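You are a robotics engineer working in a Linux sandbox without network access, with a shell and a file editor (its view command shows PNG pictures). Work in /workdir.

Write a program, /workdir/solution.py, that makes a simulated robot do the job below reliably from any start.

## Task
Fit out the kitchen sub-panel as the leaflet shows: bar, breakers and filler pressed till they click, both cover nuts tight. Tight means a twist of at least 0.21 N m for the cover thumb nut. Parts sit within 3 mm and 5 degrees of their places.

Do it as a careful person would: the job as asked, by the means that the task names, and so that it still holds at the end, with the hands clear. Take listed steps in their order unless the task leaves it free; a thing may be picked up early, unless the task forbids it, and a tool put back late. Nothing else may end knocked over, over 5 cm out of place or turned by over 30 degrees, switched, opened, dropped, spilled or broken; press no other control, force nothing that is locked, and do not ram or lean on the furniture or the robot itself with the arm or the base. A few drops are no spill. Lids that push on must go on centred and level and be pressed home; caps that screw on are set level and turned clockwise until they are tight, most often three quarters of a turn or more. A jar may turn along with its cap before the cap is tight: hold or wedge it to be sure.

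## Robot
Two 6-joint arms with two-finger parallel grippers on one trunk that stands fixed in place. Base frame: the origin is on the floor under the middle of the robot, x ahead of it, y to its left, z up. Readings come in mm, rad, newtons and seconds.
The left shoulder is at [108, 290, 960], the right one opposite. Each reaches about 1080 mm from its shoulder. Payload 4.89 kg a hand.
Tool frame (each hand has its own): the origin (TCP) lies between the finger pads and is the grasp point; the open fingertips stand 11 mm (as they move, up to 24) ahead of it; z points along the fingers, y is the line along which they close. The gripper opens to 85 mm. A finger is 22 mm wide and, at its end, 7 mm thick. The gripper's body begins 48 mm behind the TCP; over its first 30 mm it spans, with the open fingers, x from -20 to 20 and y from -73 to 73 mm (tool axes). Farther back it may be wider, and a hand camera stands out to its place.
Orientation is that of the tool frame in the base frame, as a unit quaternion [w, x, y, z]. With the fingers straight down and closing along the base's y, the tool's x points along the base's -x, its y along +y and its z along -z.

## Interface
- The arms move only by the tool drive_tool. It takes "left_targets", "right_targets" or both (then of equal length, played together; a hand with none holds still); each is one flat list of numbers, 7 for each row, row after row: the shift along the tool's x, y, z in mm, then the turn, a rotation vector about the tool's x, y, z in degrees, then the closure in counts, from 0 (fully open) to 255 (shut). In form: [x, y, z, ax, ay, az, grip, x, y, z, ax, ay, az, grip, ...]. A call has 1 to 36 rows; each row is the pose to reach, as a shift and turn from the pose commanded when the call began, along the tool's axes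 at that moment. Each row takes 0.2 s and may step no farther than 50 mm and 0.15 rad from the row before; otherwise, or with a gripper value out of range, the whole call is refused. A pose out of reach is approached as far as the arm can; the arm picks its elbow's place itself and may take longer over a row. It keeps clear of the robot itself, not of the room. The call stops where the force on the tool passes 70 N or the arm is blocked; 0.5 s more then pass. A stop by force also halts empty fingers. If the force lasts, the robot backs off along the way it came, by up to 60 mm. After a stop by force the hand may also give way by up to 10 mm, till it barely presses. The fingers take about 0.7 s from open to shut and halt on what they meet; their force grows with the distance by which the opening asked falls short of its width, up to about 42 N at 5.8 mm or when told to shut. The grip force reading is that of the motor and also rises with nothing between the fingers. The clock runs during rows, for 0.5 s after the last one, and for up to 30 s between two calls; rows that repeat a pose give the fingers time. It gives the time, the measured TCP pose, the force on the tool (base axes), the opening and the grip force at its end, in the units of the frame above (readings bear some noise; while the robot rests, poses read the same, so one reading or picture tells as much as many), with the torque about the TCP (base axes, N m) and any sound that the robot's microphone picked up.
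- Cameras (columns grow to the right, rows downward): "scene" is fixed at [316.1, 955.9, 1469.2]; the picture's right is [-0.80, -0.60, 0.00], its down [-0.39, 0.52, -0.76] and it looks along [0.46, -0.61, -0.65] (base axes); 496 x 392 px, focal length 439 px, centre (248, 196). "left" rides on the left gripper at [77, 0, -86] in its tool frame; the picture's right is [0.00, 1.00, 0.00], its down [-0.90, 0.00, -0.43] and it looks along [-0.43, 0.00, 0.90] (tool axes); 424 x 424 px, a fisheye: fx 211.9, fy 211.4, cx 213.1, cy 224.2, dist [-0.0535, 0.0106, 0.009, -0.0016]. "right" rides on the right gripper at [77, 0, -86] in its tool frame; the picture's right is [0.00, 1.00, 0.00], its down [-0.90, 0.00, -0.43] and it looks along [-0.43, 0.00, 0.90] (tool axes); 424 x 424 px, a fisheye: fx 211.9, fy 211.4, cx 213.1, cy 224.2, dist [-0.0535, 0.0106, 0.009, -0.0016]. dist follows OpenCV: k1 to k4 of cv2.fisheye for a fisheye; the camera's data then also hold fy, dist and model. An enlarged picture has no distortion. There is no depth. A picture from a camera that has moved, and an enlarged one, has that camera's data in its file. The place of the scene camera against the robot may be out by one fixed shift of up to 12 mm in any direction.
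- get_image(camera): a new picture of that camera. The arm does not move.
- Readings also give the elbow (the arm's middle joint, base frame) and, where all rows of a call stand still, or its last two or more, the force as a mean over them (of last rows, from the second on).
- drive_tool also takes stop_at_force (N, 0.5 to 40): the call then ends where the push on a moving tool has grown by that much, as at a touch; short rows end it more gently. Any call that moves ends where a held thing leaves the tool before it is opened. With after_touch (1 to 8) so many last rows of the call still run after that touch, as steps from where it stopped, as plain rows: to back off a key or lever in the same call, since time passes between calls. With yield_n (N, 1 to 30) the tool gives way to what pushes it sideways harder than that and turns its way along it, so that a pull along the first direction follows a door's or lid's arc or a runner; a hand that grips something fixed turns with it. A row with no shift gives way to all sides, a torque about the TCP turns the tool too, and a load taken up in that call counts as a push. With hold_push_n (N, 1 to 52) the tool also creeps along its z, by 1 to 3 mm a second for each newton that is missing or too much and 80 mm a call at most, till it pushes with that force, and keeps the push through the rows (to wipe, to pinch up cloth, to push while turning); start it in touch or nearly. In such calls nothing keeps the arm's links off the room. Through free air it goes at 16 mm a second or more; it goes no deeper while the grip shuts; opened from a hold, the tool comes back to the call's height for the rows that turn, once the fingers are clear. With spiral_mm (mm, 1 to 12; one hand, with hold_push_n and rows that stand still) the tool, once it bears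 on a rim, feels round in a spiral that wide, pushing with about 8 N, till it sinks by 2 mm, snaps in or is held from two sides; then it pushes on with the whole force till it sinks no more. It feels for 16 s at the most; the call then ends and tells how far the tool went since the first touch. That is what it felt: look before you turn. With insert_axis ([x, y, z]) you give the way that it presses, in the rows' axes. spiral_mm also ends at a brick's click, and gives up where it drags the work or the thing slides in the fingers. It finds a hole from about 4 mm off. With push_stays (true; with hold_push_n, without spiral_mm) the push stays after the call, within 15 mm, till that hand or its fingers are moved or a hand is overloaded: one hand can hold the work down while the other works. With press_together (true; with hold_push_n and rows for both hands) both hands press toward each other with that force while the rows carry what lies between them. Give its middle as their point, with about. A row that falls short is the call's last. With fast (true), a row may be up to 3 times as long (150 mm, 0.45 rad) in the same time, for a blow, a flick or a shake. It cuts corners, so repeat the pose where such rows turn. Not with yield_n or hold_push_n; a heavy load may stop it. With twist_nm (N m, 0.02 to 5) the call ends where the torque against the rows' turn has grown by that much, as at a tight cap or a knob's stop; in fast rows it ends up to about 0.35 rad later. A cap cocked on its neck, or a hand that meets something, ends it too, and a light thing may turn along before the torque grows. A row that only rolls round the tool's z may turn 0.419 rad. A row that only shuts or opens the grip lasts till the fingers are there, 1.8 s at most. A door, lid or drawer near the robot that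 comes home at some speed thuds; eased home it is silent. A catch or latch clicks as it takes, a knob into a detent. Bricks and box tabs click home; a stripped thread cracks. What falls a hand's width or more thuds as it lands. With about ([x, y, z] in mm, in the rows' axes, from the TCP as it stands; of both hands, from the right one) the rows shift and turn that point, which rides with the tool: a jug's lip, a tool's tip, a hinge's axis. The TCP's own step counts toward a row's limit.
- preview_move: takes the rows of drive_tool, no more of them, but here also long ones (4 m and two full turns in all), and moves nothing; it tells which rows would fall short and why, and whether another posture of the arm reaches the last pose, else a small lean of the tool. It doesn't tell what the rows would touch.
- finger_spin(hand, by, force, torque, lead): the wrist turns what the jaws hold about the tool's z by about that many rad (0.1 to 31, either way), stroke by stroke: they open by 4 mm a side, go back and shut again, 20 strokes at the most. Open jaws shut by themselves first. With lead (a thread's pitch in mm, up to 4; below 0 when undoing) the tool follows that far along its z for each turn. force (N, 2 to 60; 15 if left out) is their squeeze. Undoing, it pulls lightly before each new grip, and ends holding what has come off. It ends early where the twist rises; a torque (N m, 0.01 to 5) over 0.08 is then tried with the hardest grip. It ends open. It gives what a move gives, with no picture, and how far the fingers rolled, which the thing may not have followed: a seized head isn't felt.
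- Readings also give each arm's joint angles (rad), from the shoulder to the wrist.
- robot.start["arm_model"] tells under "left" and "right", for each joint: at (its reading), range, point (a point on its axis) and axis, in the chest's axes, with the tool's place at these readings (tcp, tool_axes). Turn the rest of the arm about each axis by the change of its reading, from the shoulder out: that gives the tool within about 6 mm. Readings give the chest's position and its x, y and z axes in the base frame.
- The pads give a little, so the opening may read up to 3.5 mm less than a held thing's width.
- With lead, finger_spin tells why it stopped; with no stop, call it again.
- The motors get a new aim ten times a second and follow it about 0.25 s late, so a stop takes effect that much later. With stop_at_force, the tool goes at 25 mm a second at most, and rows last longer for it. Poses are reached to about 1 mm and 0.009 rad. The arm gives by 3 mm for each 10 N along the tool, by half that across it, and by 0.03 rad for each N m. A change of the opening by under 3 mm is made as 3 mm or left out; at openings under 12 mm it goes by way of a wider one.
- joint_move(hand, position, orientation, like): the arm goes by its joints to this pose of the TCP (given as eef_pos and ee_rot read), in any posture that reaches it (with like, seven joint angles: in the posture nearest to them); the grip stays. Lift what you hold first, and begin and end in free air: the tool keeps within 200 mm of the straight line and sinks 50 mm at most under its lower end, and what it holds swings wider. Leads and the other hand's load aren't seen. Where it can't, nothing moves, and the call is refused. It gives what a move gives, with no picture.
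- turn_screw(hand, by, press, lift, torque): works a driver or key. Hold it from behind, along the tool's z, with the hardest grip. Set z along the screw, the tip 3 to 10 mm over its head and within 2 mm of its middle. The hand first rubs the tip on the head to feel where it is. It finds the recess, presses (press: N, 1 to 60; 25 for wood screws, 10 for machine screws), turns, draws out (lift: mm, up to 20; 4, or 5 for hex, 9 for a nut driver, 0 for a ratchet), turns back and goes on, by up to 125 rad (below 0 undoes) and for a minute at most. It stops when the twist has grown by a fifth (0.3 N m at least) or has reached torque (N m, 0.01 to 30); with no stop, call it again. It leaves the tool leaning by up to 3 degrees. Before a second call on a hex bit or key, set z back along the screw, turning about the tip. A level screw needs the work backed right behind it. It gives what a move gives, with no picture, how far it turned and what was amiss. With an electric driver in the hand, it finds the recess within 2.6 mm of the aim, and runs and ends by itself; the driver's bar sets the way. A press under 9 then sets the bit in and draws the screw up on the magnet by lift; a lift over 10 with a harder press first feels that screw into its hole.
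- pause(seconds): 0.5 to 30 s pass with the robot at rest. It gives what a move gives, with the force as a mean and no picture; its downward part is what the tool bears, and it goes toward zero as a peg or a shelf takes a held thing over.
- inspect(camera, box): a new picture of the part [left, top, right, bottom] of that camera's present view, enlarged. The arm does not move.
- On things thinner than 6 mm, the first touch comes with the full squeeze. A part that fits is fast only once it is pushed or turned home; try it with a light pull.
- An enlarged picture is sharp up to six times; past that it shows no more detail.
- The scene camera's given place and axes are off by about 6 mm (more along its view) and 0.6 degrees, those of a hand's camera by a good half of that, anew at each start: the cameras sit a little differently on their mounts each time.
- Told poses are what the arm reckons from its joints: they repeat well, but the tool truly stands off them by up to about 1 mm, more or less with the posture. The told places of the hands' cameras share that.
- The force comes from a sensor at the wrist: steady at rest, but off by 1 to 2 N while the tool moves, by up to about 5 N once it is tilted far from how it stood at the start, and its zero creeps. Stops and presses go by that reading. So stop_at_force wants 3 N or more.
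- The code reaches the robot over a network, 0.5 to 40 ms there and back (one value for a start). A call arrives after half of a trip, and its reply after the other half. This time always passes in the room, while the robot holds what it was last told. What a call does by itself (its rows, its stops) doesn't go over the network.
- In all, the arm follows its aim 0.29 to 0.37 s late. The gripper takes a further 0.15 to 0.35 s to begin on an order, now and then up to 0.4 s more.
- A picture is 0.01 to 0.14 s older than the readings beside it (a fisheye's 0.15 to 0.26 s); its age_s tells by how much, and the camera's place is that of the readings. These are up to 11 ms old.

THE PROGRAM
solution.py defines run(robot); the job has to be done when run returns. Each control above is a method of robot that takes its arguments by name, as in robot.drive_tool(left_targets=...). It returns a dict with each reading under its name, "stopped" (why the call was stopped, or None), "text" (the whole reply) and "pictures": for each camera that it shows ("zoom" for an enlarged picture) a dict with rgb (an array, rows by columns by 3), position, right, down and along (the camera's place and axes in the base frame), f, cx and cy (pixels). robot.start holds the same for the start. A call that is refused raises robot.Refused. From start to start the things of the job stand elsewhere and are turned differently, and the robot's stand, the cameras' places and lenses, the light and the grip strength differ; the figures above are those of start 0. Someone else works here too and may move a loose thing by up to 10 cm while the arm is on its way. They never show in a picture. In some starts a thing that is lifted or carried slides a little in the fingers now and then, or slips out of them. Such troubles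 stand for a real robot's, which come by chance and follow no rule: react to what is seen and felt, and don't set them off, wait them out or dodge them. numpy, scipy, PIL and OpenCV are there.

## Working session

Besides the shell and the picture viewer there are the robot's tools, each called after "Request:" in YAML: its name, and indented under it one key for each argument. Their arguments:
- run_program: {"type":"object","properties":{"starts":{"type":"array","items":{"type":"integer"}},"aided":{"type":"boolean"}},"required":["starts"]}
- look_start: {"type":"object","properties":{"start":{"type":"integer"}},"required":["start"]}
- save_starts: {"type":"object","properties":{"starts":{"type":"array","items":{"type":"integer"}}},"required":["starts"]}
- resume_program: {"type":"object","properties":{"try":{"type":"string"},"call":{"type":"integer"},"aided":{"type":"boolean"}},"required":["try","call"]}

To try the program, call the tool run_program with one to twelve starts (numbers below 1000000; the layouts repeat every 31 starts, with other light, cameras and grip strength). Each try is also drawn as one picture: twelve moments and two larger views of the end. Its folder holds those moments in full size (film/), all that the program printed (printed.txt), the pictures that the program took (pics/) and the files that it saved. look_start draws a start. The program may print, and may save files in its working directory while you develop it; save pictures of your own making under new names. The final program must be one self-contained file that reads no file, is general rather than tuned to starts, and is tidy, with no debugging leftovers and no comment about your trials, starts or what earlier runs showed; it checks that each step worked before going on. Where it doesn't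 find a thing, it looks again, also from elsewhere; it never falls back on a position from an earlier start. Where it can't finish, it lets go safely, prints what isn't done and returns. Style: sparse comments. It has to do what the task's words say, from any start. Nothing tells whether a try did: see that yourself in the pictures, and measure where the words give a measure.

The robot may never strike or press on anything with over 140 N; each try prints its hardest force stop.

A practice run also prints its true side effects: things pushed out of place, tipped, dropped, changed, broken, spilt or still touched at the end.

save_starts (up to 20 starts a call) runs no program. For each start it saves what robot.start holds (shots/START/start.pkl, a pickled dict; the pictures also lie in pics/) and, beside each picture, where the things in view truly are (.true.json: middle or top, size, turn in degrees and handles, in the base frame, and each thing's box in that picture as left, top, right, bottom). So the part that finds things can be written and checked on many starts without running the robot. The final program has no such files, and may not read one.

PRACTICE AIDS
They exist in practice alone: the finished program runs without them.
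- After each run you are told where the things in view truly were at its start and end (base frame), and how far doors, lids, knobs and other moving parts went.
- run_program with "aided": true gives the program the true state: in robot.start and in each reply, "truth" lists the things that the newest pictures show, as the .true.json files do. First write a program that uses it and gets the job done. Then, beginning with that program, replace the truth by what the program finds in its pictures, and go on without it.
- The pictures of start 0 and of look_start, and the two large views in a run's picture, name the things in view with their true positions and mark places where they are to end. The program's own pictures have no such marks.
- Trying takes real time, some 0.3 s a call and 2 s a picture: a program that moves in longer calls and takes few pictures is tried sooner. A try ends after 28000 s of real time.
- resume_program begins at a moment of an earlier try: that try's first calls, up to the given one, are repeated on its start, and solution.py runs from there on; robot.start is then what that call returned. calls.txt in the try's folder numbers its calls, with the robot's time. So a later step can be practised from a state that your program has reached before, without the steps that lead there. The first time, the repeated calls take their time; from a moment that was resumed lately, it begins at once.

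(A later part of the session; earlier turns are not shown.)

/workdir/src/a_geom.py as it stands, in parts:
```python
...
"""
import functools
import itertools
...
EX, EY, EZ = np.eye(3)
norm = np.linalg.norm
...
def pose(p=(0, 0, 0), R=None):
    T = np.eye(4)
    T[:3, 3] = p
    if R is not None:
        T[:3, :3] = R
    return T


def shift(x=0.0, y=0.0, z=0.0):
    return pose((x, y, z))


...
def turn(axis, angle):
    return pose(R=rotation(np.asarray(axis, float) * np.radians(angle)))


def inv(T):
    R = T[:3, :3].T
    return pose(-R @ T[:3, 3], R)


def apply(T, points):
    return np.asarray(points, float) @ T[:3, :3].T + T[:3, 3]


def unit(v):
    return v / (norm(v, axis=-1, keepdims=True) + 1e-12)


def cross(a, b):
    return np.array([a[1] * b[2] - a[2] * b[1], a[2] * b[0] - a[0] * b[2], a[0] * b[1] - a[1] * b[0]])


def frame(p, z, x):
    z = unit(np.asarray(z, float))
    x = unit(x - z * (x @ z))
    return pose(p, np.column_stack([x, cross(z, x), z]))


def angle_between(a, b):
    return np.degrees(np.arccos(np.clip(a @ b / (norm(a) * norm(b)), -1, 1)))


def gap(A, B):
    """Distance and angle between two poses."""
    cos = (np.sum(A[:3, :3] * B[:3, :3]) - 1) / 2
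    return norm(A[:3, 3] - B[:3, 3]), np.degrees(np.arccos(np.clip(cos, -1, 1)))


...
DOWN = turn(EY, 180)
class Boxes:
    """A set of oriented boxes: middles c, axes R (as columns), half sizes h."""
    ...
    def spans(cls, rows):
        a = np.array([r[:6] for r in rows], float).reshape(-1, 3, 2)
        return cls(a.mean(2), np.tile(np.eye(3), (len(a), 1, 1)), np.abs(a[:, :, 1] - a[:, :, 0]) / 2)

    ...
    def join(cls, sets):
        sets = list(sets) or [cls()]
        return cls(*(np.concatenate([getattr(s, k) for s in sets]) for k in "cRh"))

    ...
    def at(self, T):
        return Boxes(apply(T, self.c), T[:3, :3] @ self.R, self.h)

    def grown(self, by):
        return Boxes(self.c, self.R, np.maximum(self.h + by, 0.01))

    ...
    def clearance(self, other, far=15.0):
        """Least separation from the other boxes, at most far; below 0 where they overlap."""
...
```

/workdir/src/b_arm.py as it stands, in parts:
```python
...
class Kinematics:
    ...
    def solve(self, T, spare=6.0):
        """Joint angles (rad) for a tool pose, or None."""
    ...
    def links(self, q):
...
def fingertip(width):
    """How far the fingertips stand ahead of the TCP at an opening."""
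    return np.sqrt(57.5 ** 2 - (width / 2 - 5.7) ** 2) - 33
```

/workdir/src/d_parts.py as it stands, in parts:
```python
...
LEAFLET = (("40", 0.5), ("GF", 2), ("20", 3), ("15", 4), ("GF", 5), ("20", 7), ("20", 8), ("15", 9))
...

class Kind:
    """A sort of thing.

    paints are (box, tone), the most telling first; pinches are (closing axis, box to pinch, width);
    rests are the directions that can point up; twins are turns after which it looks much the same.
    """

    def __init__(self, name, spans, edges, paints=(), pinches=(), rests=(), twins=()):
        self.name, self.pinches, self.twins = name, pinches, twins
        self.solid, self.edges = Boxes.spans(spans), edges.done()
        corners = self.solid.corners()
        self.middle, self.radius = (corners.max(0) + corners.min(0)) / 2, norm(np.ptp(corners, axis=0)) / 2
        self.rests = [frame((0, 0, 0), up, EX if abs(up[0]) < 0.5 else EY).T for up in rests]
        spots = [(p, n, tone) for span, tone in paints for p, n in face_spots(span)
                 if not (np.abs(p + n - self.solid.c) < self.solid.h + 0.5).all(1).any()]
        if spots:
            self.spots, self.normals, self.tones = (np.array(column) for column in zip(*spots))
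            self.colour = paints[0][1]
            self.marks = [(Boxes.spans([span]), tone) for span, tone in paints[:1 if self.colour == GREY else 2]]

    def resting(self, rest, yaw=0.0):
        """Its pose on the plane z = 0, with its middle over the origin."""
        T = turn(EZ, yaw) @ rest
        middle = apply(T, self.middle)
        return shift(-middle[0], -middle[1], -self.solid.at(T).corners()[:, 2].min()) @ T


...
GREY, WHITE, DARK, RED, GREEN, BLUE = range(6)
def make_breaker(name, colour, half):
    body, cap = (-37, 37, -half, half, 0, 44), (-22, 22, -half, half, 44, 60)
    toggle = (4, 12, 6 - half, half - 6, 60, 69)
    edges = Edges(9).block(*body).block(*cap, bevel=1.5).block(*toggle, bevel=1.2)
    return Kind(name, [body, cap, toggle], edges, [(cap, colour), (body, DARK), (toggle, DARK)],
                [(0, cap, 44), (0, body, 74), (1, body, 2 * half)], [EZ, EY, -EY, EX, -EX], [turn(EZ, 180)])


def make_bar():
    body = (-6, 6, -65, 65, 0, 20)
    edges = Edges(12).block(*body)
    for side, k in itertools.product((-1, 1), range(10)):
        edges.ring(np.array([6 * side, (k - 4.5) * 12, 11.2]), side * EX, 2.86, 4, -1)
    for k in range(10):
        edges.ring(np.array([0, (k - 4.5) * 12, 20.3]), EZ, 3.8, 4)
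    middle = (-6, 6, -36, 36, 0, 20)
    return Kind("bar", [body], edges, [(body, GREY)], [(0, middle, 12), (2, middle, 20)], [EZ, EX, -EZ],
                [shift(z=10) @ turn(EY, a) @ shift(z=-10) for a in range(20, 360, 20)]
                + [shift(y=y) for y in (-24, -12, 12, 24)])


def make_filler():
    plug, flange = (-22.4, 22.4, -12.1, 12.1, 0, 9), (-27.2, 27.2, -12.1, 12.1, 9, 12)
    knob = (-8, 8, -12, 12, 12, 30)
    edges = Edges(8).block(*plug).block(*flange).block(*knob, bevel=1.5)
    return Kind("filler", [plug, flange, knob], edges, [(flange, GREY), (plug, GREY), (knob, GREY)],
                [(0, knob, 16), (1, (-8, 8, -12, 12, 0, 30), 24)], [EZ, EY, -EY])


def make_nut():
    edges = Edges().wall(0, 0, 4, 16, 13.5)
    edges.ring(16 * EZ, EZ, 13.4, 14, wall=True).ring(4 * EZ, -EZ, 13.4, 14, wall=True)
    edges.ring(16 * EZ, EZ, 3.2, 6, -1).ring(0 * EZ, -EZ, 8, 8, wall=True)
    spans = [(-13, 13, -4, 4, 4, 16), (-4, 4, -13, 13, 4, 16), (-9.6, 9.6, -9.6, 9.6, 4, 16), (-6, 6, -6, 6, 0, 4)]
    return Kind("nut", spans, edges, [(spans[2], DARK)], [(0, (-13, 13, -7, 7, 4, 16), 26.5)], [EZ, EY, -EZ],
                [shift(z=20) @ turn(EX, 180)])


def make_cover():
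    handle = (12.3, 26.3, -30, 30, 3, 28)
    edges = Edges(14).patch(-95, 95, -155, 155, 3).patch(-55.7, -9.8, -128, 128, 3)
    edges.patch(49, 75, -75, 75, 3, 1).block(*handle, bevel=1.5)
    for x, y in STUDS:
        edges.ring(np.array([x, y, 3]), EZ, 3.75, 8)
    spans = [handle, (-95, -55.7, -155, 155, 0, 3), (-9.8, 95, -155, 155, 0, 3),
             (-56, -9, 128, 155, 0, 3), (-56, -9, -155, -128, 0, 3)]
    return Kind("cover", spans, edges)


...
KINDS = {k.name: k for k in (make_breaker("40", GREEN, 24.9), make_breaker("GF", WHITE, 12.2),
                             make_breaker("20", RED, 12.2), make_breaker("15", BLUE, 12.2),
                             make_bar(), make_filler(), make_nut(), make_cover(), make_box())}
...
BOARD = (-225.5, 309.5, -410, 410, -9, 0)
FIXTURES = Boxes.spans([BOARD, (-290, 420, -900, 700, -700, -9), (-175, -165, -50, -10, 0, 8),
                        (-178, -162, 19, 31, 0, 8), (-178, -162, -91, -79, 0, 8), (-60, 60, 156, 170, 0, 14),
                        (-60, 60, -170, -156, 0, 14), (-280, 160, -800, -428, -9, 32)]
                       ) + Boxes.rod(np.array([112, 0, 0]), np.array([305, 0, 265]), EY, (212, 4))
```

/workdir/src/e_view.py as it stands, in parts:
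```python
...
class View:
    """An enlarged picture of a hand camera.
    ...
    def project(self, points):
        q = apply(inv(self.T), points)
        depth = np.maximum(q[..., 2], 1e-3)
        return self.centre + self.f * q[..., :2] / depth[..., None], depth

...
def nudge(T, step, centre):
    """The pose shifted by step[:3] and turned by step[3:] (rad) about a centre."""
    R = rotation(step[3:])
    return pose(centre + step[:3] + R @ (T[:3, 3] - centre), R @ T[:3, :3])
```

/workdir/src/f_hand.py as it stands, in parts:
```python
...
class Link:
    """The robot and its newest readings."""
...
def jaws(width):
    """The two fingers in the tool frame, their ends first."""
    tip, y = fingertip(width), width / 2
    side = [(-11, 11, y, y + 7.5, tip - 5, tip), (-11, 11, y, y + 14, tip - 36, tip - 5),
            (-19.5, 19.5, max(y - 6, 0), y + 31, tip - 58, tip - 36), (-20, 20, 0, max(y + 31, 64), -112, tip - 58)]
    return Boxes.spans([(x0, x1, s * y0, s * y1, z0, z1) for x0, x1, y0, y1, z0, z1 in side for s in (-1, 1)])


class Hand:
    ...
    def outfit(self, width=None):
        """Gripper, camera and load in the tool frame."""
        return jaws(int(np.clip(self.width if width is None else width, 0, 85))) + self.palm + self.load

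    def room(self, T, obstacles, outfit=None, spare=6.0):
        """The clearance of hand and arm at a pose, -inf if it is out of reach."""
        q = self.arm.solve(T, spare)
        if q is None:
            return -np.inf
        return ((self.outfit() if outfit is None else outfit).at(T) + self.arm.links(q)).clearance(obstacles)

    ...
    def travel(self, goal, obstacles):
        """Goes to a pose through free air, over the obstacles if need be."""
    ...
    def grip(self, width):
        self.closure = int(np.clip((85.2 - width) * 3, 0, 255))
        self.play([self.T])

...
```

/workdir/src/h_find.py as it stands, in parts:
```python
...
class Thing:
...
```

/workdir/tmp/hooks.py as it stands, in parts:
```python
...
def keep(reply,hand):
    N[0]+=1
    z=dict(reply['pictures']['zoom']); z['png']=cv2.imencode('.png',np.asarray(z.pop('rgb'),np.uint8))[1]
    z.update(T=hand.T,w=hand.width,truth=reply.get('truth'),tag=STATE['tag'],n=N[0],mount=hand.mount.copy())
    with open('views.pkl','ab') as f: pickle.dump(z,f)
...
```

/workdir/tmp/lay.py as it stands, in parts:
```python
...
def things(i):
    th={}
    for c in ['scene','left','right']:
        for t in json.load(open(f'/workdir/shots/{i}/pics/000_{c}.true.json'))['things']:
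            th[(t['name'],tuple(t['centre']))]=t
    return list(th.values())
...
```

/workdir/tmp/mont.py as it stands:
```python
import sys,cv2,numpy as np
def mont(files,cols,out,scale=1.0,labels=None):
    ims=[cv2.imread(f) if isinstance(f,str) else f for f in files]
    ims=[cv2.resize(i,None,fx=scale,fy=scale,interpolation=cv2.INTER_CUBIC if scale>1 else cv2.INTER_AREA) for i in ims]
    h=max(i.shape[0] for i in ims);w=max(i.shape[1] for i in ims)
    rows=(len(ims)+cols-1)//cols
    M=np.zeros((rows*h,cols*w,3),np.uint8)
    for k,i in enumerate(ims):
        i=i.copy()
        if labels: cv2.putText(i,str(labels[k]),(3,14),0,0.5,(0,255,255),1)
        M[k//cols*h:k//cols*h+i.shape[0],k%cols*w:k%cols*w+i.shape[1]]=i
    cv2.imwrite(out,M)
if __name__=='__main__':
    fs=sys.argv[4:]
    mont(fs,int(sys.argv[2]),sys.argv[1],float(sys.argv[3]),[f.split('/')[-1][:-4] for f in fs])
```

View /workdir/tmp/m.png

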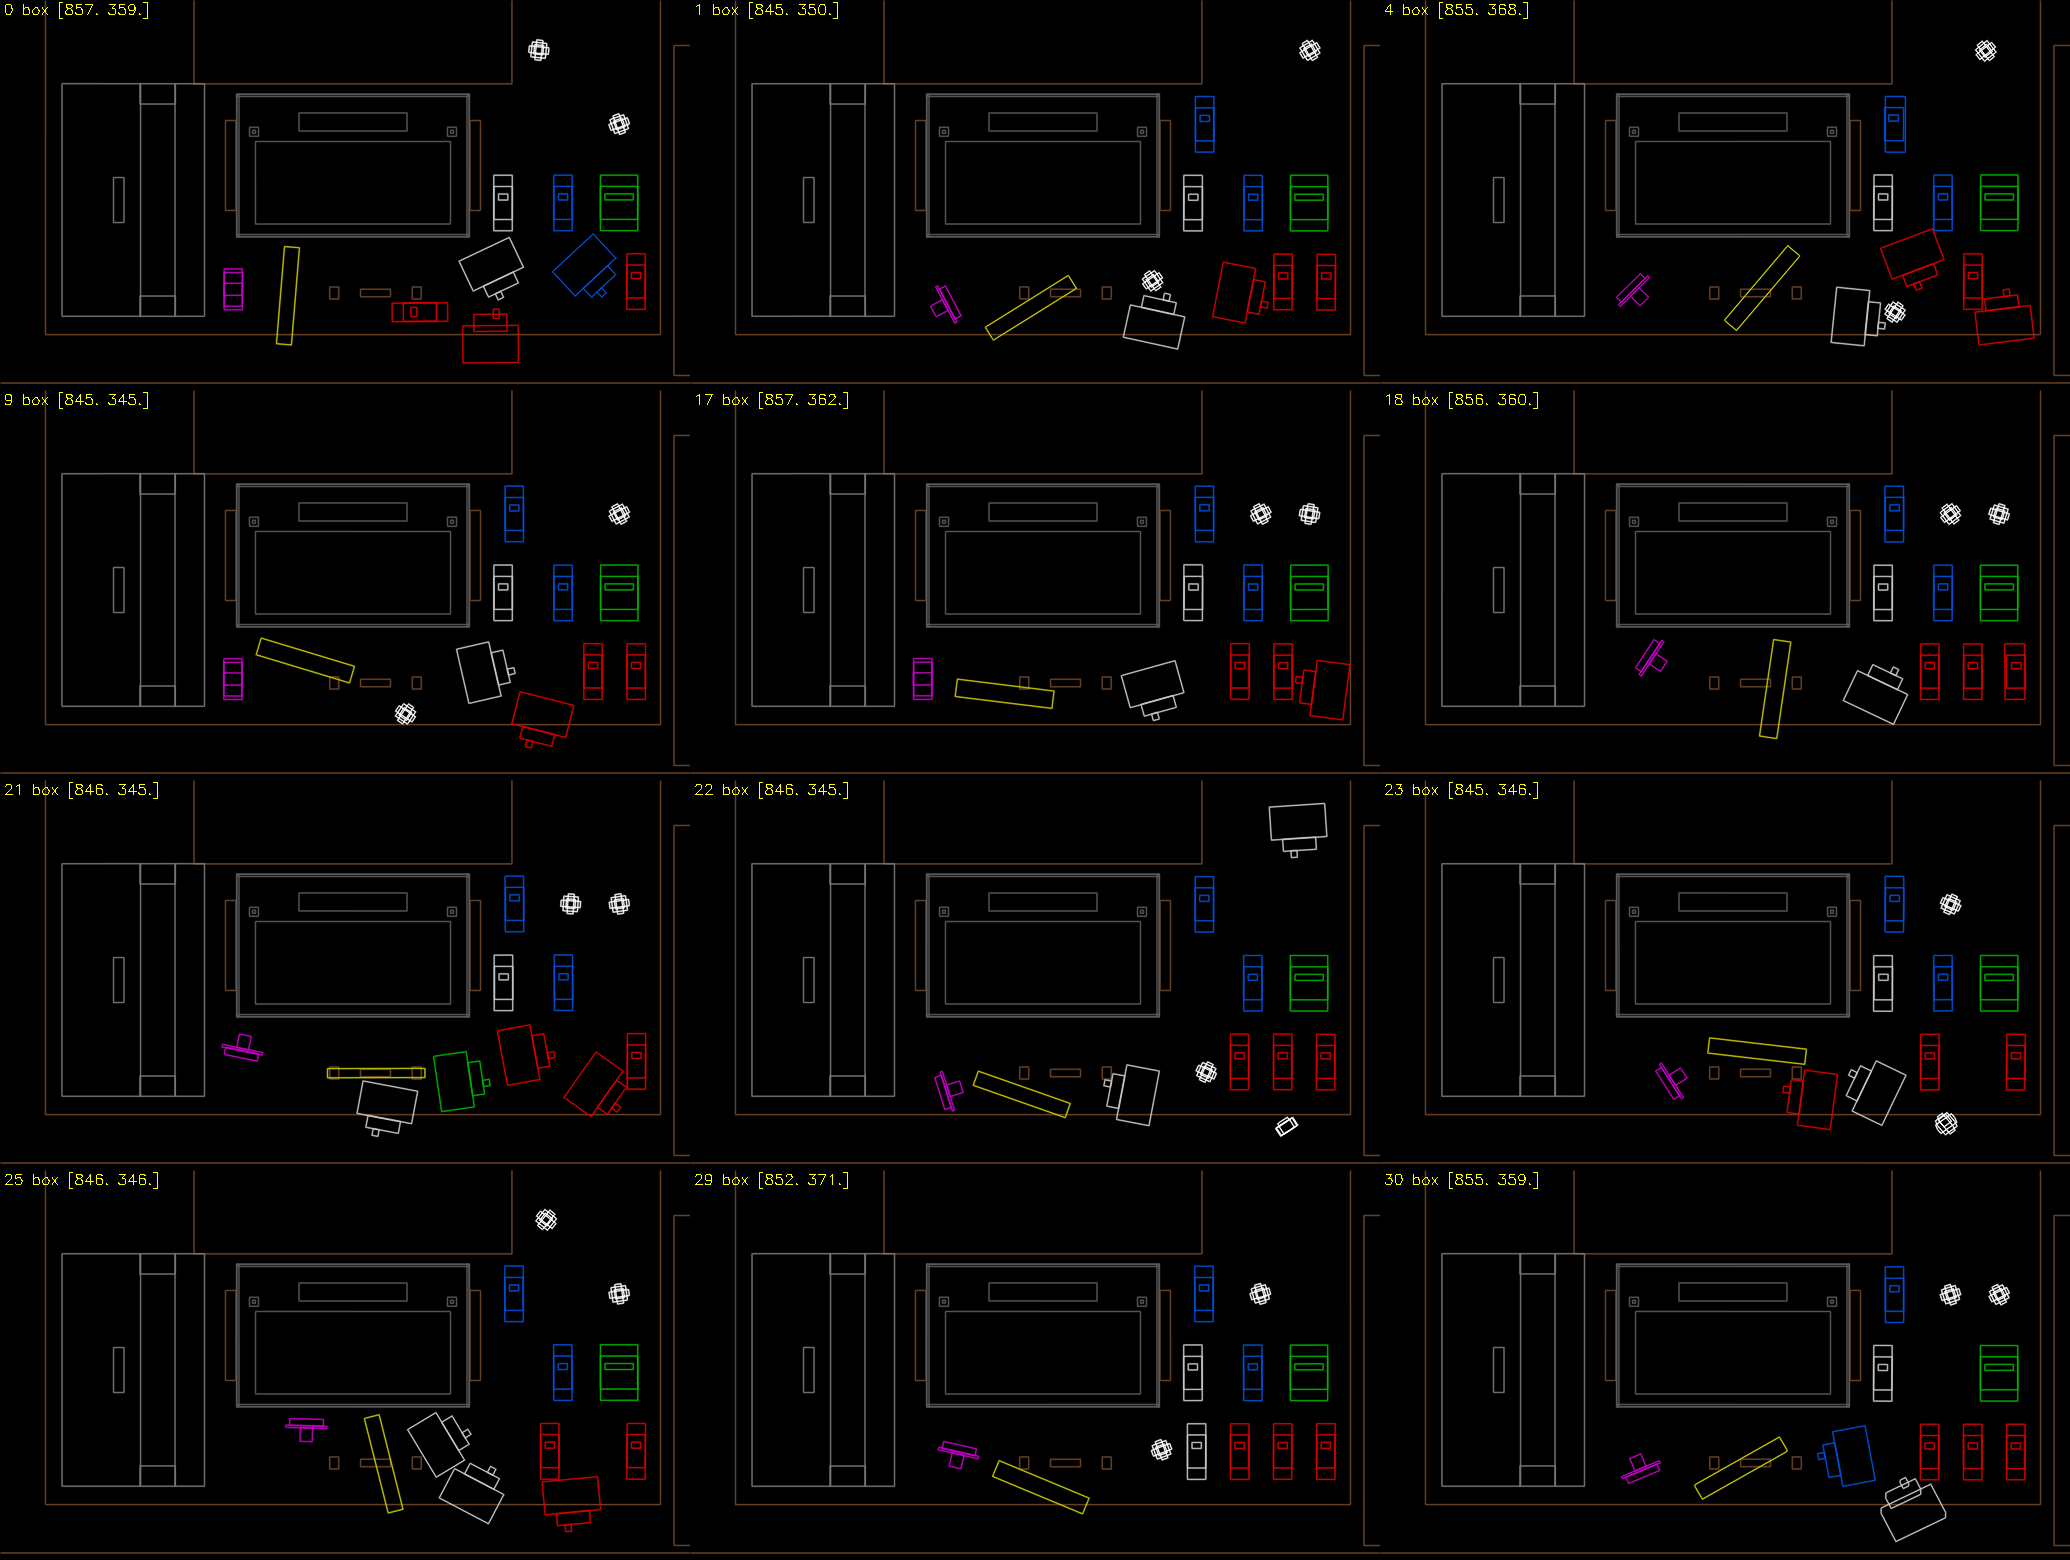

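```bash
cd /workdir && python3 - <<'EOF'
import re
p='src/d_parts.py'; s=open(p).read()
s=s.replace('''    paints are (box, tone), the most telling first; pinches are (closing axis, box to pinch, width);
    rests are the directions that can point up; twins are turns after which it looks much the same.
    """

    def __init__(self, name, spans, edges, paints=(), pinches=(), rests=(), twins=()):
        self.name, self.pinches, self.twins = name, pinches, twins
''','''    paints are (box, tone), the most telling first; pinches are (closing axis, box to pinch);
    rests are the directions that can point up; twins are turns after which it looks much the same;
    holds are the grasps that it is fitted with.
    """

    def __init__(self, name, spans, edges, paints=(), pinches=(), rests=(), twins=(), holds=()):
        self.name, self.pinches, self.twins, self.holds = name, pinches, twins, holds
''')
s=s.replace('''class Kind:
    """A sort''','''class Grasp:
    """G is the tool's pose in the part's frame. A rough grasp does not lie flat on the part's faces."""

    def __init__(self, G, width, merit=0.0, rough=False):
        self.G, self.width, self.merit, self.rough = G, width, merit, rough


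def from_above(width, tip, x=0.0, ys=(0,), yaws=(90, -90)):
    return [Grasp(shift(x, y, tip + fingertip(width)) @ turn(EZ, yaw) @ DOWN, width) for y in ys for yaw in yaws]


class Kind:
    """A sort''')
s=s.replace('''                [(0, cap, 44), (0, body, 74), (1, body, 2 * half)], [EZ, EY, -EY, EX, -EX], [turn(EZ, 180)])''',
'''                [(0, cap), (0, body), (1, (-30, 30, -half, half, 6, 44)), (1, cap)], [EZ, EY, -EY, EX, -EX],
                [turn(EZ, 180)], from_above(44, 46, ys=(0, -4, 4)))''')
s=s.replace('''[(0, middle, 12), (2, middle, 20)], [EZ, EX, -EZ],
                [shift(z=10) @ turn(EY, a) @ shift(z=-10) for a in range(20, 360, 20)]
                + [shift(y=y) for y in (-24, -12, 12, 24)])''','''[(0, middle), (2, middle)], [EZ, EX, -EX, -EZ],
                [shift(z=10) @ turn(EY, a) @ shift(z=-10) for a in (-10, 10, *range(20, 360, 20))]
                + [shift(y=y) for y in (-24, -12, 12, 24)], from_above(12, 11, ys=(0, -10, 10)))''')
s=s.replace('''                [(0, knob, 16), (1, (-8, 8, -12, 12, 0, 30), 24)], [EZ, EY, -EY])''','''                [(0, knob), (1, (-8, 8, -12, 12, 0, 30))], [EZ, EY, -EY, -EZ], holds=from_above(16, 14))''')
s=s.replace('''[(0, (-13, 13, -7, 7, 4, 16), 26.5)], [EZ, EY, -EZ],
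                [shift(z=20) @ turn(EX, 180)])''','''[(0, (-13.4, 13.4, -4, 4, 4, 16))], [EZ, EY, -EY, -EZ],
                [shift(z=20) @ turn(EX, 180)], from_above(26.8, 5, yaws=range(0, 360, 30)))''')
s=s.replace('''    return Kind("cover", spans, edges)''','''    return Kind("cover", spans, edges, [(span, GREY) for span in spans[:3]], rests=[EZ], holds=from_above(14, 5, 19.3))''')
open(p,'w').write(s)
p='src/f_hand.py'; s=open(p).read()
s=s.replace('''    def room(self''','''    def body(self):
        q = self.arm.solve(self.T, 0)
        return self.outfit().at(self.T) + (Boxes() if q is None else self.arm.links(q))

    def room(self''')
open(p,'w').write(s)
EOF
cat > src/i_plan.py <<'EOF'
from h_find import *  #DEV
# ---------------------------------------------------------------- planning grasps

STEEPEST = 62


@functools.lru_cache(maxsize=None)
def pinch_grasps(kind):
    """All the ways in which the pads can lie on a kind's faces."""
    found = []
    for axis, span in kind.pinches:
        s, closing = np.reshape(span, (3, 2)).astype(float), np.eye(3)[axis]
        width = s[axis, 1] - s[axis, 0]
        s[axis] = s[axis].mean()
        face = np.array(list(itertools.product(*(np.arange(lo + 0.5, hi + 0.01) if hi > lo else [lo] for lo, hi in s))))
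        for angle in range(0, 360, 15):
            z = turn(closing, angle)[:3, axis - 1]
            A = frame(s.mean(1), z, cross(closing, z))
            x, _, depth = apply(inv(A), face).T
            for u, tip in itertools.product(np.linspace(-1, 1, 7) * max(x.max() - 7, 4), depth.min() + np.r_[7:19:1.5, 20:36:3]):
                under = (np.abs(x - u) < 11) & (depth < tip)
                G = A @ shift(u, 0, tip - fingertip(width))
                if (under.sum() > min(130, 0.45 * len(face)) and tip < depth.max() + 6
                        and jaws(int(width) + 5).at(G).clearance(kind.solid) > 1.2):
                    lever = norm(face[under].mean(0) - kind.middle)
                    found.append(Grasp(G, width, min(under.sum() / min(280, len(face)), 1) - lever / 100))
    spins = range(0, 180, 30) if kind.name == "nut" else [0]
    return [Grasp(turn(EZ, spin) @ g.G @ turn(EZ, flip), g.width, g.merit)
            for g in found for spin in spins for flip in (0, 180)]


def slope(T):
    return angle_between(T[:3, 2], -EZ)


def levelled(kind, T):
    """The pose turned about its middle into the nearest one that it can rest in."""
    up = max((T[:3, :3] @ rest[2, :3] for rest in kind.rests), key=lambda v: v[2])
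    return nudge(T, np.r_[0, 0, 0, unit(cross(up, EZ)) * np.radians(angle_between(up, EZ))], apply(T, kind.middle))


class Access:
    """How a hand gets at a thing: the grasp, the opening, and the shift that takes it into free air."""

    def __init__(self, thing, grasp, opening, away):
        self.thing, self.grasp, self.opening, self.away = thing, grasp, opening, away
        self.T = thing.T @ grasp.G


class Planner:
    """Finds how to get hold of a kind of thing, setting it down and taking it anew where need be."""

    def __init__(self, hand, kind, board, others, margin):
        self.hand, self.kind, self.board = hand, kind, board
        self.ground, self.others = FIXTURES[:2].at(board), others.grown(margin)
        self.obstacles = self.ground + self.others

    def access(self, thing, grasp):
        T, hand = thing.T @ grasp.G, self.hand
        shut = jaws(int(grasp.width))
        if shut.at(T).clearance(self.obstacles, 2) < 1 or hand.room(T, self.obstacles, hand.palm) < 6:
            return None
        inward = unit((hand.arm.base - T[:3, 3]) * (1, 1, 0))
        around, solid = self.obstacles + thing.solid, thing.solid
        tight = min(solid.clearance(self.others), 0) - 0.5
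        for extra, way in itertools.product((20, 14) if grasp.rough else (14, 8), (EZ, unit(EZ + 0.5 * inward), -T[:3, 2])):
            opening = int(min(grasp.width + extra, 85))
            for distance in range(0, 140, 10):
                move = pose(way * distance)
                empty, load = jaws(opening).at(move @ T).clearance(around), solid.at(move).clearance(self.others)
                if empty < 1 or load < tight or hand.room(move @ T, self.obstacles, hand.palm, 3) < 6:
                    break
                if distance >= 30 and min(empty, load) > 11:
                    return Access(thing, grasp, opening, way * distance)
        return None

    def accesses(self, thing, grasps, limit=400):
        """The grasps that work, the better ones first."""
        rated = [(g.merit - (a / 70) ** 2, g) for g in grasps for a in [slope(thing.T @ g.G)] if a < STEEPEST]
        tried = collections.Counter()
        for _, grasp in sorted(rated, key=lambda pair: -pair[0]):
            T, key = thing.T @ grasp.G, grasp.G[:3, :3].round(2).tobytes()
            if (tried[key] < 12 and sum(tried.values()) < limit
                    and jaws(int(grasp.width))[:2].at(T).clearance(self.ground, 2) > 1):
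                found = self.access(thing, grasp)
                tried[key] += 4 if found else 1 if self.hand.arm.solve(T, -25) is not None else 12
                if found:
                    yield found

    def direct(self, thing):
        """An access that leads to fitting the thing without setting it down again."""
        for grasp in sorted(self.kind.holds, key=lambda g: (abs(g.G[1, 3]), -(thing.T @ g.G @ DOWN)[0, 0])):
            found = slope(thing.T @ grasp.G) < 25 and self.access(thing, grasp)
            if found:
                return found
        if self.kind.name == "bar":
            return next(self.accesses(thing, [g for g in pinch_grasps(self.kind) if abs(g.G[1, 2]) < 0.55]), None)
        return None

    @functools.cached_property
    def spots(self):
        """Roomy places on the board within easy reach."""
        rated, mark = [], Boxes.spans([(-1, 1, -1, 1, 4, 30)])
        for x, y in itertools.product(range(-180, 100, 10), range(-370, 400, 15)):
            P = self.board @ shift(x, y)
            if norm((P[:3, 3] - self.hand.arm.base)[:2]) < 870:
                room = min(mark.at(P).clearance(self.others, 70), x - BOARD[0] - 5, y - BOARD[2] - 5)
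                rated.append((room + 0.05 * min(x, -100), P))
        chosen = []
        for room, P in sorted(rated, key=lambda pair: -pair[0]):
            if room > 8 and len(chosen) < 8 and all(gap(P, other)[0] > 45 for other in chosen):
                chosen.append(P)
        return chosen

    def places(self, rest):
        for P, yaw in itertools.product(self.spots, range(0, 360, 30)):
            thing = Thing(self.kind, P @ self.kind.resting(rest, yaw))
            corners = apply(inv(self.board), thing.solid.corners())
            if thing.solid.clearance(self.others) > 5 and np.all(corners[:, :2] > (BOARD[0] + 10, BOARD[2] + 10)):
                yield thing

    def transfer(self, thing, depth=1):
        """Where to take and where to leave a thing so that it can be fitted after so many transfers."""
        kind, good = self.kind, {}
        flat = inv(thing.T) @ levelled(kind, thing.T)
        options = [(np.eye(4), pinch_grasps(kind))]
        if gap(flat, np.eye(4))[1] > 8:
            options.append((flat, [Grasp(flat @ g.G, g.width, g.merit, True) for g in pinch_grasps(kind)]))
        for (sag, grasps), rest in itertools.product(options, kind.rests if depth > 1 or kind.name == "bar" else kind.rests[:1]):
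            rest, goals = rest @ inv(sag), None
            grasps = [Grasp(g.G, g.width, g.merit - (a / 70) ** 2, g.rough) for g in grasps
                      for a in [slope(rest @ g.G)] if a < STEEPEST]
            for take in itertools.islice(self.accesses(thing, grasps), 14):
                goals = goals or list(self.places(rest))
                if goals and jaws(int(take.grasp.width)).at(goals[0].T @ take.grasp.G).clearance(self.ground, 2) < 1:
                    continue
                for goal in sorted(goals, key=lambda g: self.awkwardness(g.T @ take.grasp.G)):
                    leave = good.get(goal, True) and self.access(goal, take.grasp)
                    if leave and goal not in good:
                        lying = Thing(kind, goal.T @ sag)
                        good[goal] = self.direct(lying) if depth == 1 else self.transfer(lying, depth - 1)
                    if leave and good[goal]:
                        return take, leave
        return None

    def awkwardness(self, T):
        """Prefers the roomier spots, and a hand that points away from the shoulder."""
        rank = int(np.argmin([norm((P - T)[:2, 3]) for P in self.spots]))
        return 0.3 * rank - T[:3, 2] @ unit((T[:3, 3] - self.hand.arm.base) * (1, 1, 0))


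EOF
sed -i 's/^import functools$/import collections\nimport functools/' src/a_geom.py
cat > tmp/t_plan.py <<'EOF'
import sys,pickle,time,json;sys.path.insert(0,'/workdir/src');sys.path.insert(0,'/workdir/tmp')
from i_plan import *
class Rb: start=pickle.load(open('/workdir/shots/0/start.pkl','rb'))
link=Link(Rb); L=Hand(link,'left')
CAL=pickle.load(open('/workdir/tmp/box12.pkl','rb'))
for k in KINDS.values():
    t0=time.time(); print(k.name,len(pinch_grasps(k)),'%.1f'%(time.time()-t0),end='; ')
print()
def desc(a,B):
    g=a.grasp; return 'w%d/%d s%d m%.2f up%d%s'%(g.width,a.opening,slope(a.T),g.merit,norm(a.away),' rough' if g.rough else '')
for d in sorted(CAL):
    if sys.argv[1:] and d[-2:] not in sys.argv[1:]: continue
    B=CAL[d][0]; things=[Thing(KINDS[n],T) for n,T in pickle.load(open('/workdir/tmp/found%s.pkl'%d[-2:],'rb'))]
    for t in things:
        if t.tilt<6: t.T=levelled(t.kind,t.T)
    things.append(Thing(KINDS['cover'],B@shift(-46,293,12)@turn(EZ,90)))
    print('==',int(d[-2:])%31)
    for name in ['bar']+[n for n,_ in LEAFLET]+['cover','filler','nut','nut']:
        t0=time.time(); res=None
        for depth,margin in itertools.product((0,1,2),(3,.5)):
            for t in [t for t in things if t.kind.name==name]:
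                P=Planner(L,t.kind,B,FIXTURES[2:].at(B)+KINDS['box'].solid.at(B)+Boxes.join(o.solid for o in things if o is not t),margin)
                res=P.direct(t) if depth==0 else P.transfer(t,depth)
                if res: break
            if res: break
        if not res: print('  ',name,'NONE','%.1fs'%(time.time()-t0))
        elif depth==0:
            if name=='bar' or margin<3: print('  ',name,margin,desc(res,B),'%.1fs'%(time.time()-t0))
        else: print('  ',name,'d',depth,margin,desc(res[0],B),'->',desc(res[1],B),apply(inv(B),res[1].thing.middle).round(),'%.1fs'%(time.time()-t0))
        things.remove(t)
EOF
cd tmp && timeout 550 python3 t_plan.py
```

```text
40 3486 0.7; GF 3396 0.7; 20 3396 0.7; 15 3396 0.8; bar 1028 0.3; filler 2640 0.5; nut 0 0.0; cover 0 0.0; box 0 0.0; 
== 0
   bar 3 w20/34 s0 m0.86 up80 0.0s
   GF NONE 0.9s
   20 NONE 1.8s
   15 NONE 0.9s
   nut NONE 0.0s
   nut NONE 0.0s
== 1
   bar 3 w20/28 s25 m0.57 up30 0.1s
   GF NONE 0.9s
   20 NONE 0.9s
   filler NONE 0.6s
   nut NONE 0.0s
== 4
   bar 0.5 w20/34 s24 m0.54 up30 0.2s
   GF NONE 0.9s
   20 NONE 1.8s
   20 NONE 0.9s
   filler NONE 0.6s
   nut NONE 0.0s
== 9
   bar NONE 1.6s
   GF NONE 0.9s
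   20 NONE 0.9s
   nut NONE 0.0s
== 17
   bar NONE 2.4s
   GF NONE 0.9s
   20 NONE 0.9s
   nut NONE 0.0s
   nut NONE 0.0s
== 18
   bar NONE 1.9s
   GF NONE 0.7s
   filler NONE 0.4s
   nut NONE 0.0s
   nut NONE 0.0s
== 21
   bar NONE 0.3s
   40 NONE 0.7s
   GF NONE 0.8s
   20 NONE 1.7s
   20 NONE 0.9s
   filler NONE 0.6s
   nut NONE 0.0s
== 22
   bar 3 w20/28 s0 m0.67 up30 0.1s
   GF NONE 1.9s
   GF NONE 0.9s
   filler NONE 0.6s
   nut NONE 0.0s
== 23
   bar NONE 0.9s
   GF NONE 0.9s
   20 NONE 0.9s
   filler NONE 0.5s
   nut NONE 0.0s
== 25
   bar 3 w20/34 s30 m0.66 up70 0.1s
   GF NONE 1.8s
   GF NONE 0.9s
   20 NONE 0.9s
   filler NONE 0.6s
   nut NONE 0.0s
   nut NONE 0.0s
== 29
   bar 3 w20/34 s17 m0.61 up30 0.1s
   filler NONE 0.6s
== 30
   bar 3 w20/34 s26 m0.77 up30 0.1s
   GF NONE 1.8s
   15 NONE 0.9s
   filler NONE 0.6s
   nut NONE 0.0s
   nut NONE 0.0s
```

```bash
cd /workdir && sed -i 's/turn(closing, angle)\[:3, axis - 1\]/turn(closing, angle)[:3, (axis + 2) % 3]/' src/i_plan.py && cd tmp && timeout 570 python3 t_plan.py
```

```text
40 6980 1.5; GF 7070 1.8; 20 7070 1.9; 15 7070 2.5; bar 2148 0.7; filler 3150 0.8; nut 14616 1.0; cover 0 0.0; box 0 0.0; 
== 0
   bar 3 w20/34 s0 m0.86 up80 0.1s
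   GF d 1 0.5 w74/85 s44 m0.52 up30 -> w74/85 s45 m0.52 up40 [ -50. -250.   34.] 0.8s
   20 d 1 3 w74/85 s41 m0.79 up40 -> w74/85 s30 m0.79 up30 [ -50. -250.   34.] 0.7s
   15 d 1 3 w74/85 s44 m0.56 up40 -> w74/85 s45 m0.56 up40 [-100. -325.   34.] 0.4s
   nut d 1 3 w26/40 s15 m0.93 up30 -> w26/40 s15 m0.93 up30 [-100. -325.    8.] 0.6s
   nut NONE 4.0s
== 1
   bar 3 w20/28 s25 m0.57 up30 0.1s
   GF d 1 3 w74/85 s44 m0.40 up30 -> w74/85 s45 m0.40 up50 [-150.   80.   34.] 0.6s
   20 d 1 3 w74/85 s45 m0.56 up40 -> w74/85 s45 m0.56 up40 [-100. -325.   34.] 0.4s
   filler d 1 3 w16/30 s44 m0.30 up40 -> w16/30 s45 m0.30 up30 [-100. -325.   15.] 0.3s
   nut NONE 4.2s
== 4
   bar 0.5 w20/34 s24 m0.54 up30 0.2s
   GF d 1 3 w74/85 s45 m0.47 up40 -> w74/85 s45 m0.47 up50 [ -30. -325.   34.] 0.4s
   20 d 1 3 w74/85 s44 m0.55 up30 -> w74/85 s45 m0.55 up40 [-100. -280.   34.] 0.4s
   20 d 1 0.5 w74/85 s29 m0.22 up30 -> w74/85 s60 m0.22 up40 [-100. -325.   34.] 0.7s
   filler d 1 3 w16/30 s44 m0.30 up40 -> w16/30 s45 m0.30 up30 [-100. -325.   15.] 0.3s
   nut NONE 4.3s
== 9
   bar NONE 2.8s
   GF d 1 0.5 w74/85 s45 m0.52 up50 -> w74/85 s44 m0.52 up40 [ -40. -325.   34.] 0.9s
   20 d 1 3 w74/85 s44 m0.56 up40 -> w74/85 s45 m0.56 up40 [-100. -325.   34.] 0.4s
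   nut d 1 3 w26/40 s15 m0.93 up30 -> w26/40 s15 m0.93 up30 [-100. -325.    8.] 0.6s
== 17
   bar NONE 3.2s
   GF d 1 3 w74/85 s44 m0.55 up30 -> w74/85 s45 m0.55 up40 [ -40. -325.   34.] 0.4s
   20 d 1 3 w74/85 s44 m0.55 up30 -> w74/85 s45 m0.55 up40 [-100. -325.   34.] 0.4s
   nut d 1 3 w26/40 s15 m0.93 up30 -> w26/40 s15 m0.93 up30 [-100. -325.    8.] 0.6s
   nut d 1 3 w26/40 s14 m0.93 up30 -> w26/40 s15 m0.93 up30 [-100. -325.    8.] 0.6s
== 18
   bar NONE 3.8s
   GF d 2 3 w74/85 s14 m0.87 up50 -> w74/85 s14 m0.87 up30 [ -40. -325.   12.] 2.1s
   filler d 1 3 w16/30 s43 m0.30 up40 -> w16/30 s44 m0.30 up30 [-100. -325.   15.] 0.3s
   nut d 1 3 w26/40 s15 m0.93 up30 -> w26/40 s14 m0.93 up30 [-100. -325.    8.] 0.6s
   nut d 1 3 w26/40 s15 m0.93 up30 -> w26/40 s14 m0.93 up30 [-100. -325.    8.] 0.6s
== 21
   bar NONE 1.2s
   40 d 1 3 w74/85 s45 m0.56 up50 -> w74/85 s44 m0.56 up40 [-160. -145.   34.] 0.4s
   GF d 1 3 w74/85 s45 m0.56 up40 -> w74/85 s45 m0.56 up40 [ -60. -325.   34.] 0.4s
   20 d 1 3 w74/85 s44 m0.52 up30 -> w74/85 s45 m0.52 up40 [-100. -250.   34.] 0.4s
   20 d 1 3 w74/85 s44 m0.56 up40 -> w74/85 s45 m0.56 up40 [-100. -325.   34.] 0.4s
   filler d 2 3 w16/30 s1 m0.93 up40 -> w16/30 s0 m0.93 up40 [-100. -325.   12.] 0.7s
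   nut d 1 3 w26/40 s15 m0.93 up30 -> w26/40 s15 m0.93 up30 [-100. -325.    8.] 0.6s
== 22
   bar 3 w20/28 s0 m0.67 up30 0.1s
   GF d 1 3 w74/85 s45 m0.56 up40 -> w74/85 s45 m0.56 up40 [-150. -145.   34.] 0.4s
   GF d 1 3 w74/85 s45 m0.52 up30 -> w74/85 s45 m0.52 up40 [ -40. -325.   34.] 0.4s
   filler d 1 3 w16/30 s44 m0.30 up40 -> w16/30 s45 m0.30 up30 [-100. -325.   15.] 0.3s
   nut d 1 3 w26/46 s44 m0.46 up30 rough -> w26/46 s45 m0.46 up30 rough [-100. -325.    8.] 1.3s
== 23
   bar NONE 1.4s
   GF d 1 3 w74/85 s30 m0.24 up40 -> w74/85 s59 m0.24 up40 [ -40. -325.   34.] 0.5s
   20 d 1 3 w74/85 s45 m0.56 up40 -> w74/85 s44 m0.56 up40 [-100. -325.   34.] 0.5s
   filler d 2 3 w16/30 s0 m0.93 up40 -> w16/30 s0 m0.93 up40 [-100. -325.   12.] 0.8s
   nut d 1 3 w26/40 s19 m0.89 up30 -> w26/40 s14 m0.89 up30 [-100. -325.    8.] 0.7s
== 25
   bar 3 w20/34 s30 m0.66 up70 0.1s
   GF d 2 3 w74/85 s45 m0.30 up40 -> w74/85 s45 m0.30 up40 [-180.   95.   12.] 2.5s
   GF d 2 0.5 w74/82 s59 m0.03 up80 -> w74/85 s60 m0.03 up30 [-160. -175.   12.] 4.0s
   20 d 1 3 w74/85 s44 m0.55 up30 -> w74/85 s45 m0.55 up40 [-100. -325.   34.] 0.4s
   filler d 1 3 w16/30 s30 m0.01 up40 -> w16/30 s60 m0.01 up30 [-100. -325.   15.] 0.3s
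   nut d 1 3 w26/40 s15 m0.93 up30 -> w26/40 s15 m0.93 up30 [-100. -325.    8.] 0.6s
   nut NONE 3.8s
== 29
   bar 3 w20/34 s17 m0.61 up30 0.1s
   filler d 1 3 w16/30 s43 m0.30 up40 -> w16/30 s45 m0.30 up30 [-100. -325.   15.] 0.2s
== 30
   bar 3 w20/34 s26 m0.77 up30 0.1s
   GF d 2 3 w74/85 s17 m0.96 up70 -> w74/85 s0 m0.96 up30 [ -40. -325.   12.] 1.9s
   15 d 2 3 w74/85 s45 m0.37 up60 -> w74/85 s45 m0.37 up30 [-100. -325.   12.] 1.6s
   filler d 2 3 w16/30 s0 m0.93 up40 -> w16/30 s0 m0.93 up40 [-100. -325.   12.] 0.9s
   nut d 1 3 w26/40 s14 m0.93 up30 -> w26/40 s14 m0.93 up30 [-100. -325.    8.] 0.6s
   nut d 1 3 w26/40 s15 m0.93 up30 -> w26/40 s14 m0.93 up30 [-100. -325.    8.] 0.6s/workdir/src/b_arm.py:34: RuntimeWarning: invalid value encountered in arccos
  elbow = np.arccos((d * d - self.upper ** 2 - self.fore ** 2) / (2 * self.upper * self.fore))
```

```bash
cd /workdir && cat > solution.py <<'EOF'
import sys; sys.path.insert(0,'/workdir/src')
from i_plan import *
import hooks, pickle
def run(robot):
    link=Link(robot); L,R=Hand(link,'left'),Hand(link,'right')
    obs=Boxes.spans([(560,1200,-600,900,0,880)])
    R.travel(shift(480,-480,1100)@DOWN,obs)
    sc=View(robot.start['pictures']['scene'],np.eye(4))
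    P=np.array([620,500,1000.]); d=unit(P-sc.T[:3,3]); out=[]
    z=unit(-EZ-d*(d@-EZ))
    T=frame(P,z,d)
    print(L.arm.solve(T))
    if L.arm.solve(T) is None: T=T@turn(EZ,180)
    L.travel(T,obs)
    for w in (85,50,28):
        L.grip(w)
        uv=sc.project(apply(T,(0,0,-50)))[0]
        r=robot.inspect(camera='scene',box=[uv[0]-65,uv[1]-65,uv[0]+65,uv[1]+65])
        out.append((dict(r['pictures']['zoom']),L.T,L.width)); print(w,L.width)
    pickle.dump(out,open('side.pkl','wb'))
EOF
```

```text
(no output)
```

Request:
run_program:
  starts: [0]

```text
start 0: the program ran to its end; ended at 12 s after 8 calls; force stops 0; side effects: none; picture: runs/013_start0/film.png
truly, at the start (base frame, mm): sub-panel box middle [857.0, 359.0, 791.0], turned -90.0 degrees; sub-panel cover middle [812.0, 653.0, 780.0], turned 0.0 degrees; forty amp breaker middle [804.0, 5.0, 788.0], turned -90.0 degrees; ground fault breaker middle [713.0, 171.0, 766.0], turned 26.0 degrees; twenty amp breaker middle [661.0, 272.0, 788.0], turned 0.0 degrees; fifteen amp breaker middle [805.0, 80.0, 788.0], turned -90.0 degrees; ground fault breaker middle [805.0, 160.0, 788.0], turned -90.0 degrees; twenty amp breaker middle [629.0, 178.0, 766.0], turned 180.0 degrees; twenty amp breaker middle [699.0, -17.0, 788.0], turned -90.0 degrees; fifteen amp breaker middle [713.0, 44.0, 766.0], turned 46.0 degrees; neutral bar middle [684.0, 448.0, 760.0], turned -5.0 degrees; cover thumb nut middle [1009.0, 110.0, 762.0], turned 177.0 degrees; filler plate middle [693.0, 521.0, 769.0], turned -90.0 degrees; cover thumb nut middle [909.0, 4.0, 762.0], turned -90.0 degrees; folded orange t-shirt middle [804.0, -231.0, 774.0], turned -89.0 degrees; folded orange t-shirt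 middle [813.0, -229.0, 754.0], turned -91.0 degrees
truly, at the end (base frame, mm): sub-panel box middle [857.0, 359.0, 791.0], turned -90.0 degrees; sub-panel cover middle [812.0, 653.0, 780.0], turned 0.0 degrees; forty amp breaker middle [804.0, 5.0, 788.0], turned -90.0 degrees; ground fault breaker middle [713.0, 171.0, 766.0], turned 26.0 degrees; twenty amp breaker middle [661.0, 272.0, 788.0], turned 0.0 degrees; fifteen amp breaker middle [805.0, 80.0, 788.0], turned -90.0 degrees; ground fault breaker middle [805.0, 160.0, 788.0], turned -90.0 degrees; twenty amp breaker middle [629.0, 178.0, 766.0], turned 180.0 degrees; twenty amp breaker middle [699.0, -17.0, 788.0], turned -90.0 degrees; fifteen amp breaker middle [713.0, 44.0, 766.0], turned 46.0 degrees; neutral bar middle [684.0, 448.0, 760.0], turned -5.0 degrees; cover thumb nut middle [1009.0, 110.0, 762.0], turned 177.0 degrees; filler plate middle [693.0, 521.0, 769.0], turned -90.0 degrees; cover thumb nut middle [909.0, 4.0, 762.0], turned -90.0 degrees; panel layout board middle [899.0, 359.0, 755.0], turned -90.0 degrees
[-0.12938004  0.41618094  1.49152209  1.54536023  2.19351406  2.14713629]
85 85.2
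50 50.4
28 28.3
```

```bash
cd /workdir/tmp && cat > side.py <<'EOF'
import sys,pickle;sys.path.insert(0,'/workdir/src');sys.path.insert(0,'/workdir/tmp')
from i_plan import *
from mont import mont
ims=[]
for pic,T,w in pickle.load(open('/workdir/runs/013_start0/side.pkl','rb')):
    v=View(pic,np.eye(4)); s=4
    y,z=np.meshgrid(np.arange(-85,85,1/s),np.arange(-120,45,1/s))
    uv=v.project(apply(T,np.stack([0*y,y,z],-1)))[0].astype(np.float32)
    im=cv2.remap((255*(np.asarray(pic['rgb'])/255.)**.5).astype(np.uint8)[:,:,::-1].copy(),uv,None,cv2.INTER_CUBIC)
    off=np.array([float(sys.argv[1]),float(sys.argv[2])])
    J=jaws(int(w))
    for i in range(len(J)):
        h=cv2.convexHull(((J[i:i+1].corners()[:,1:]+off+(85,120))*s).astype(np.int32)); cv2.polylines(im,[h],True,(0,255,255),1)
    ims.append(im)
mont(ims,3,'m.png')
EOF
python3 side.py 0 0
```

```text
(no output)
```

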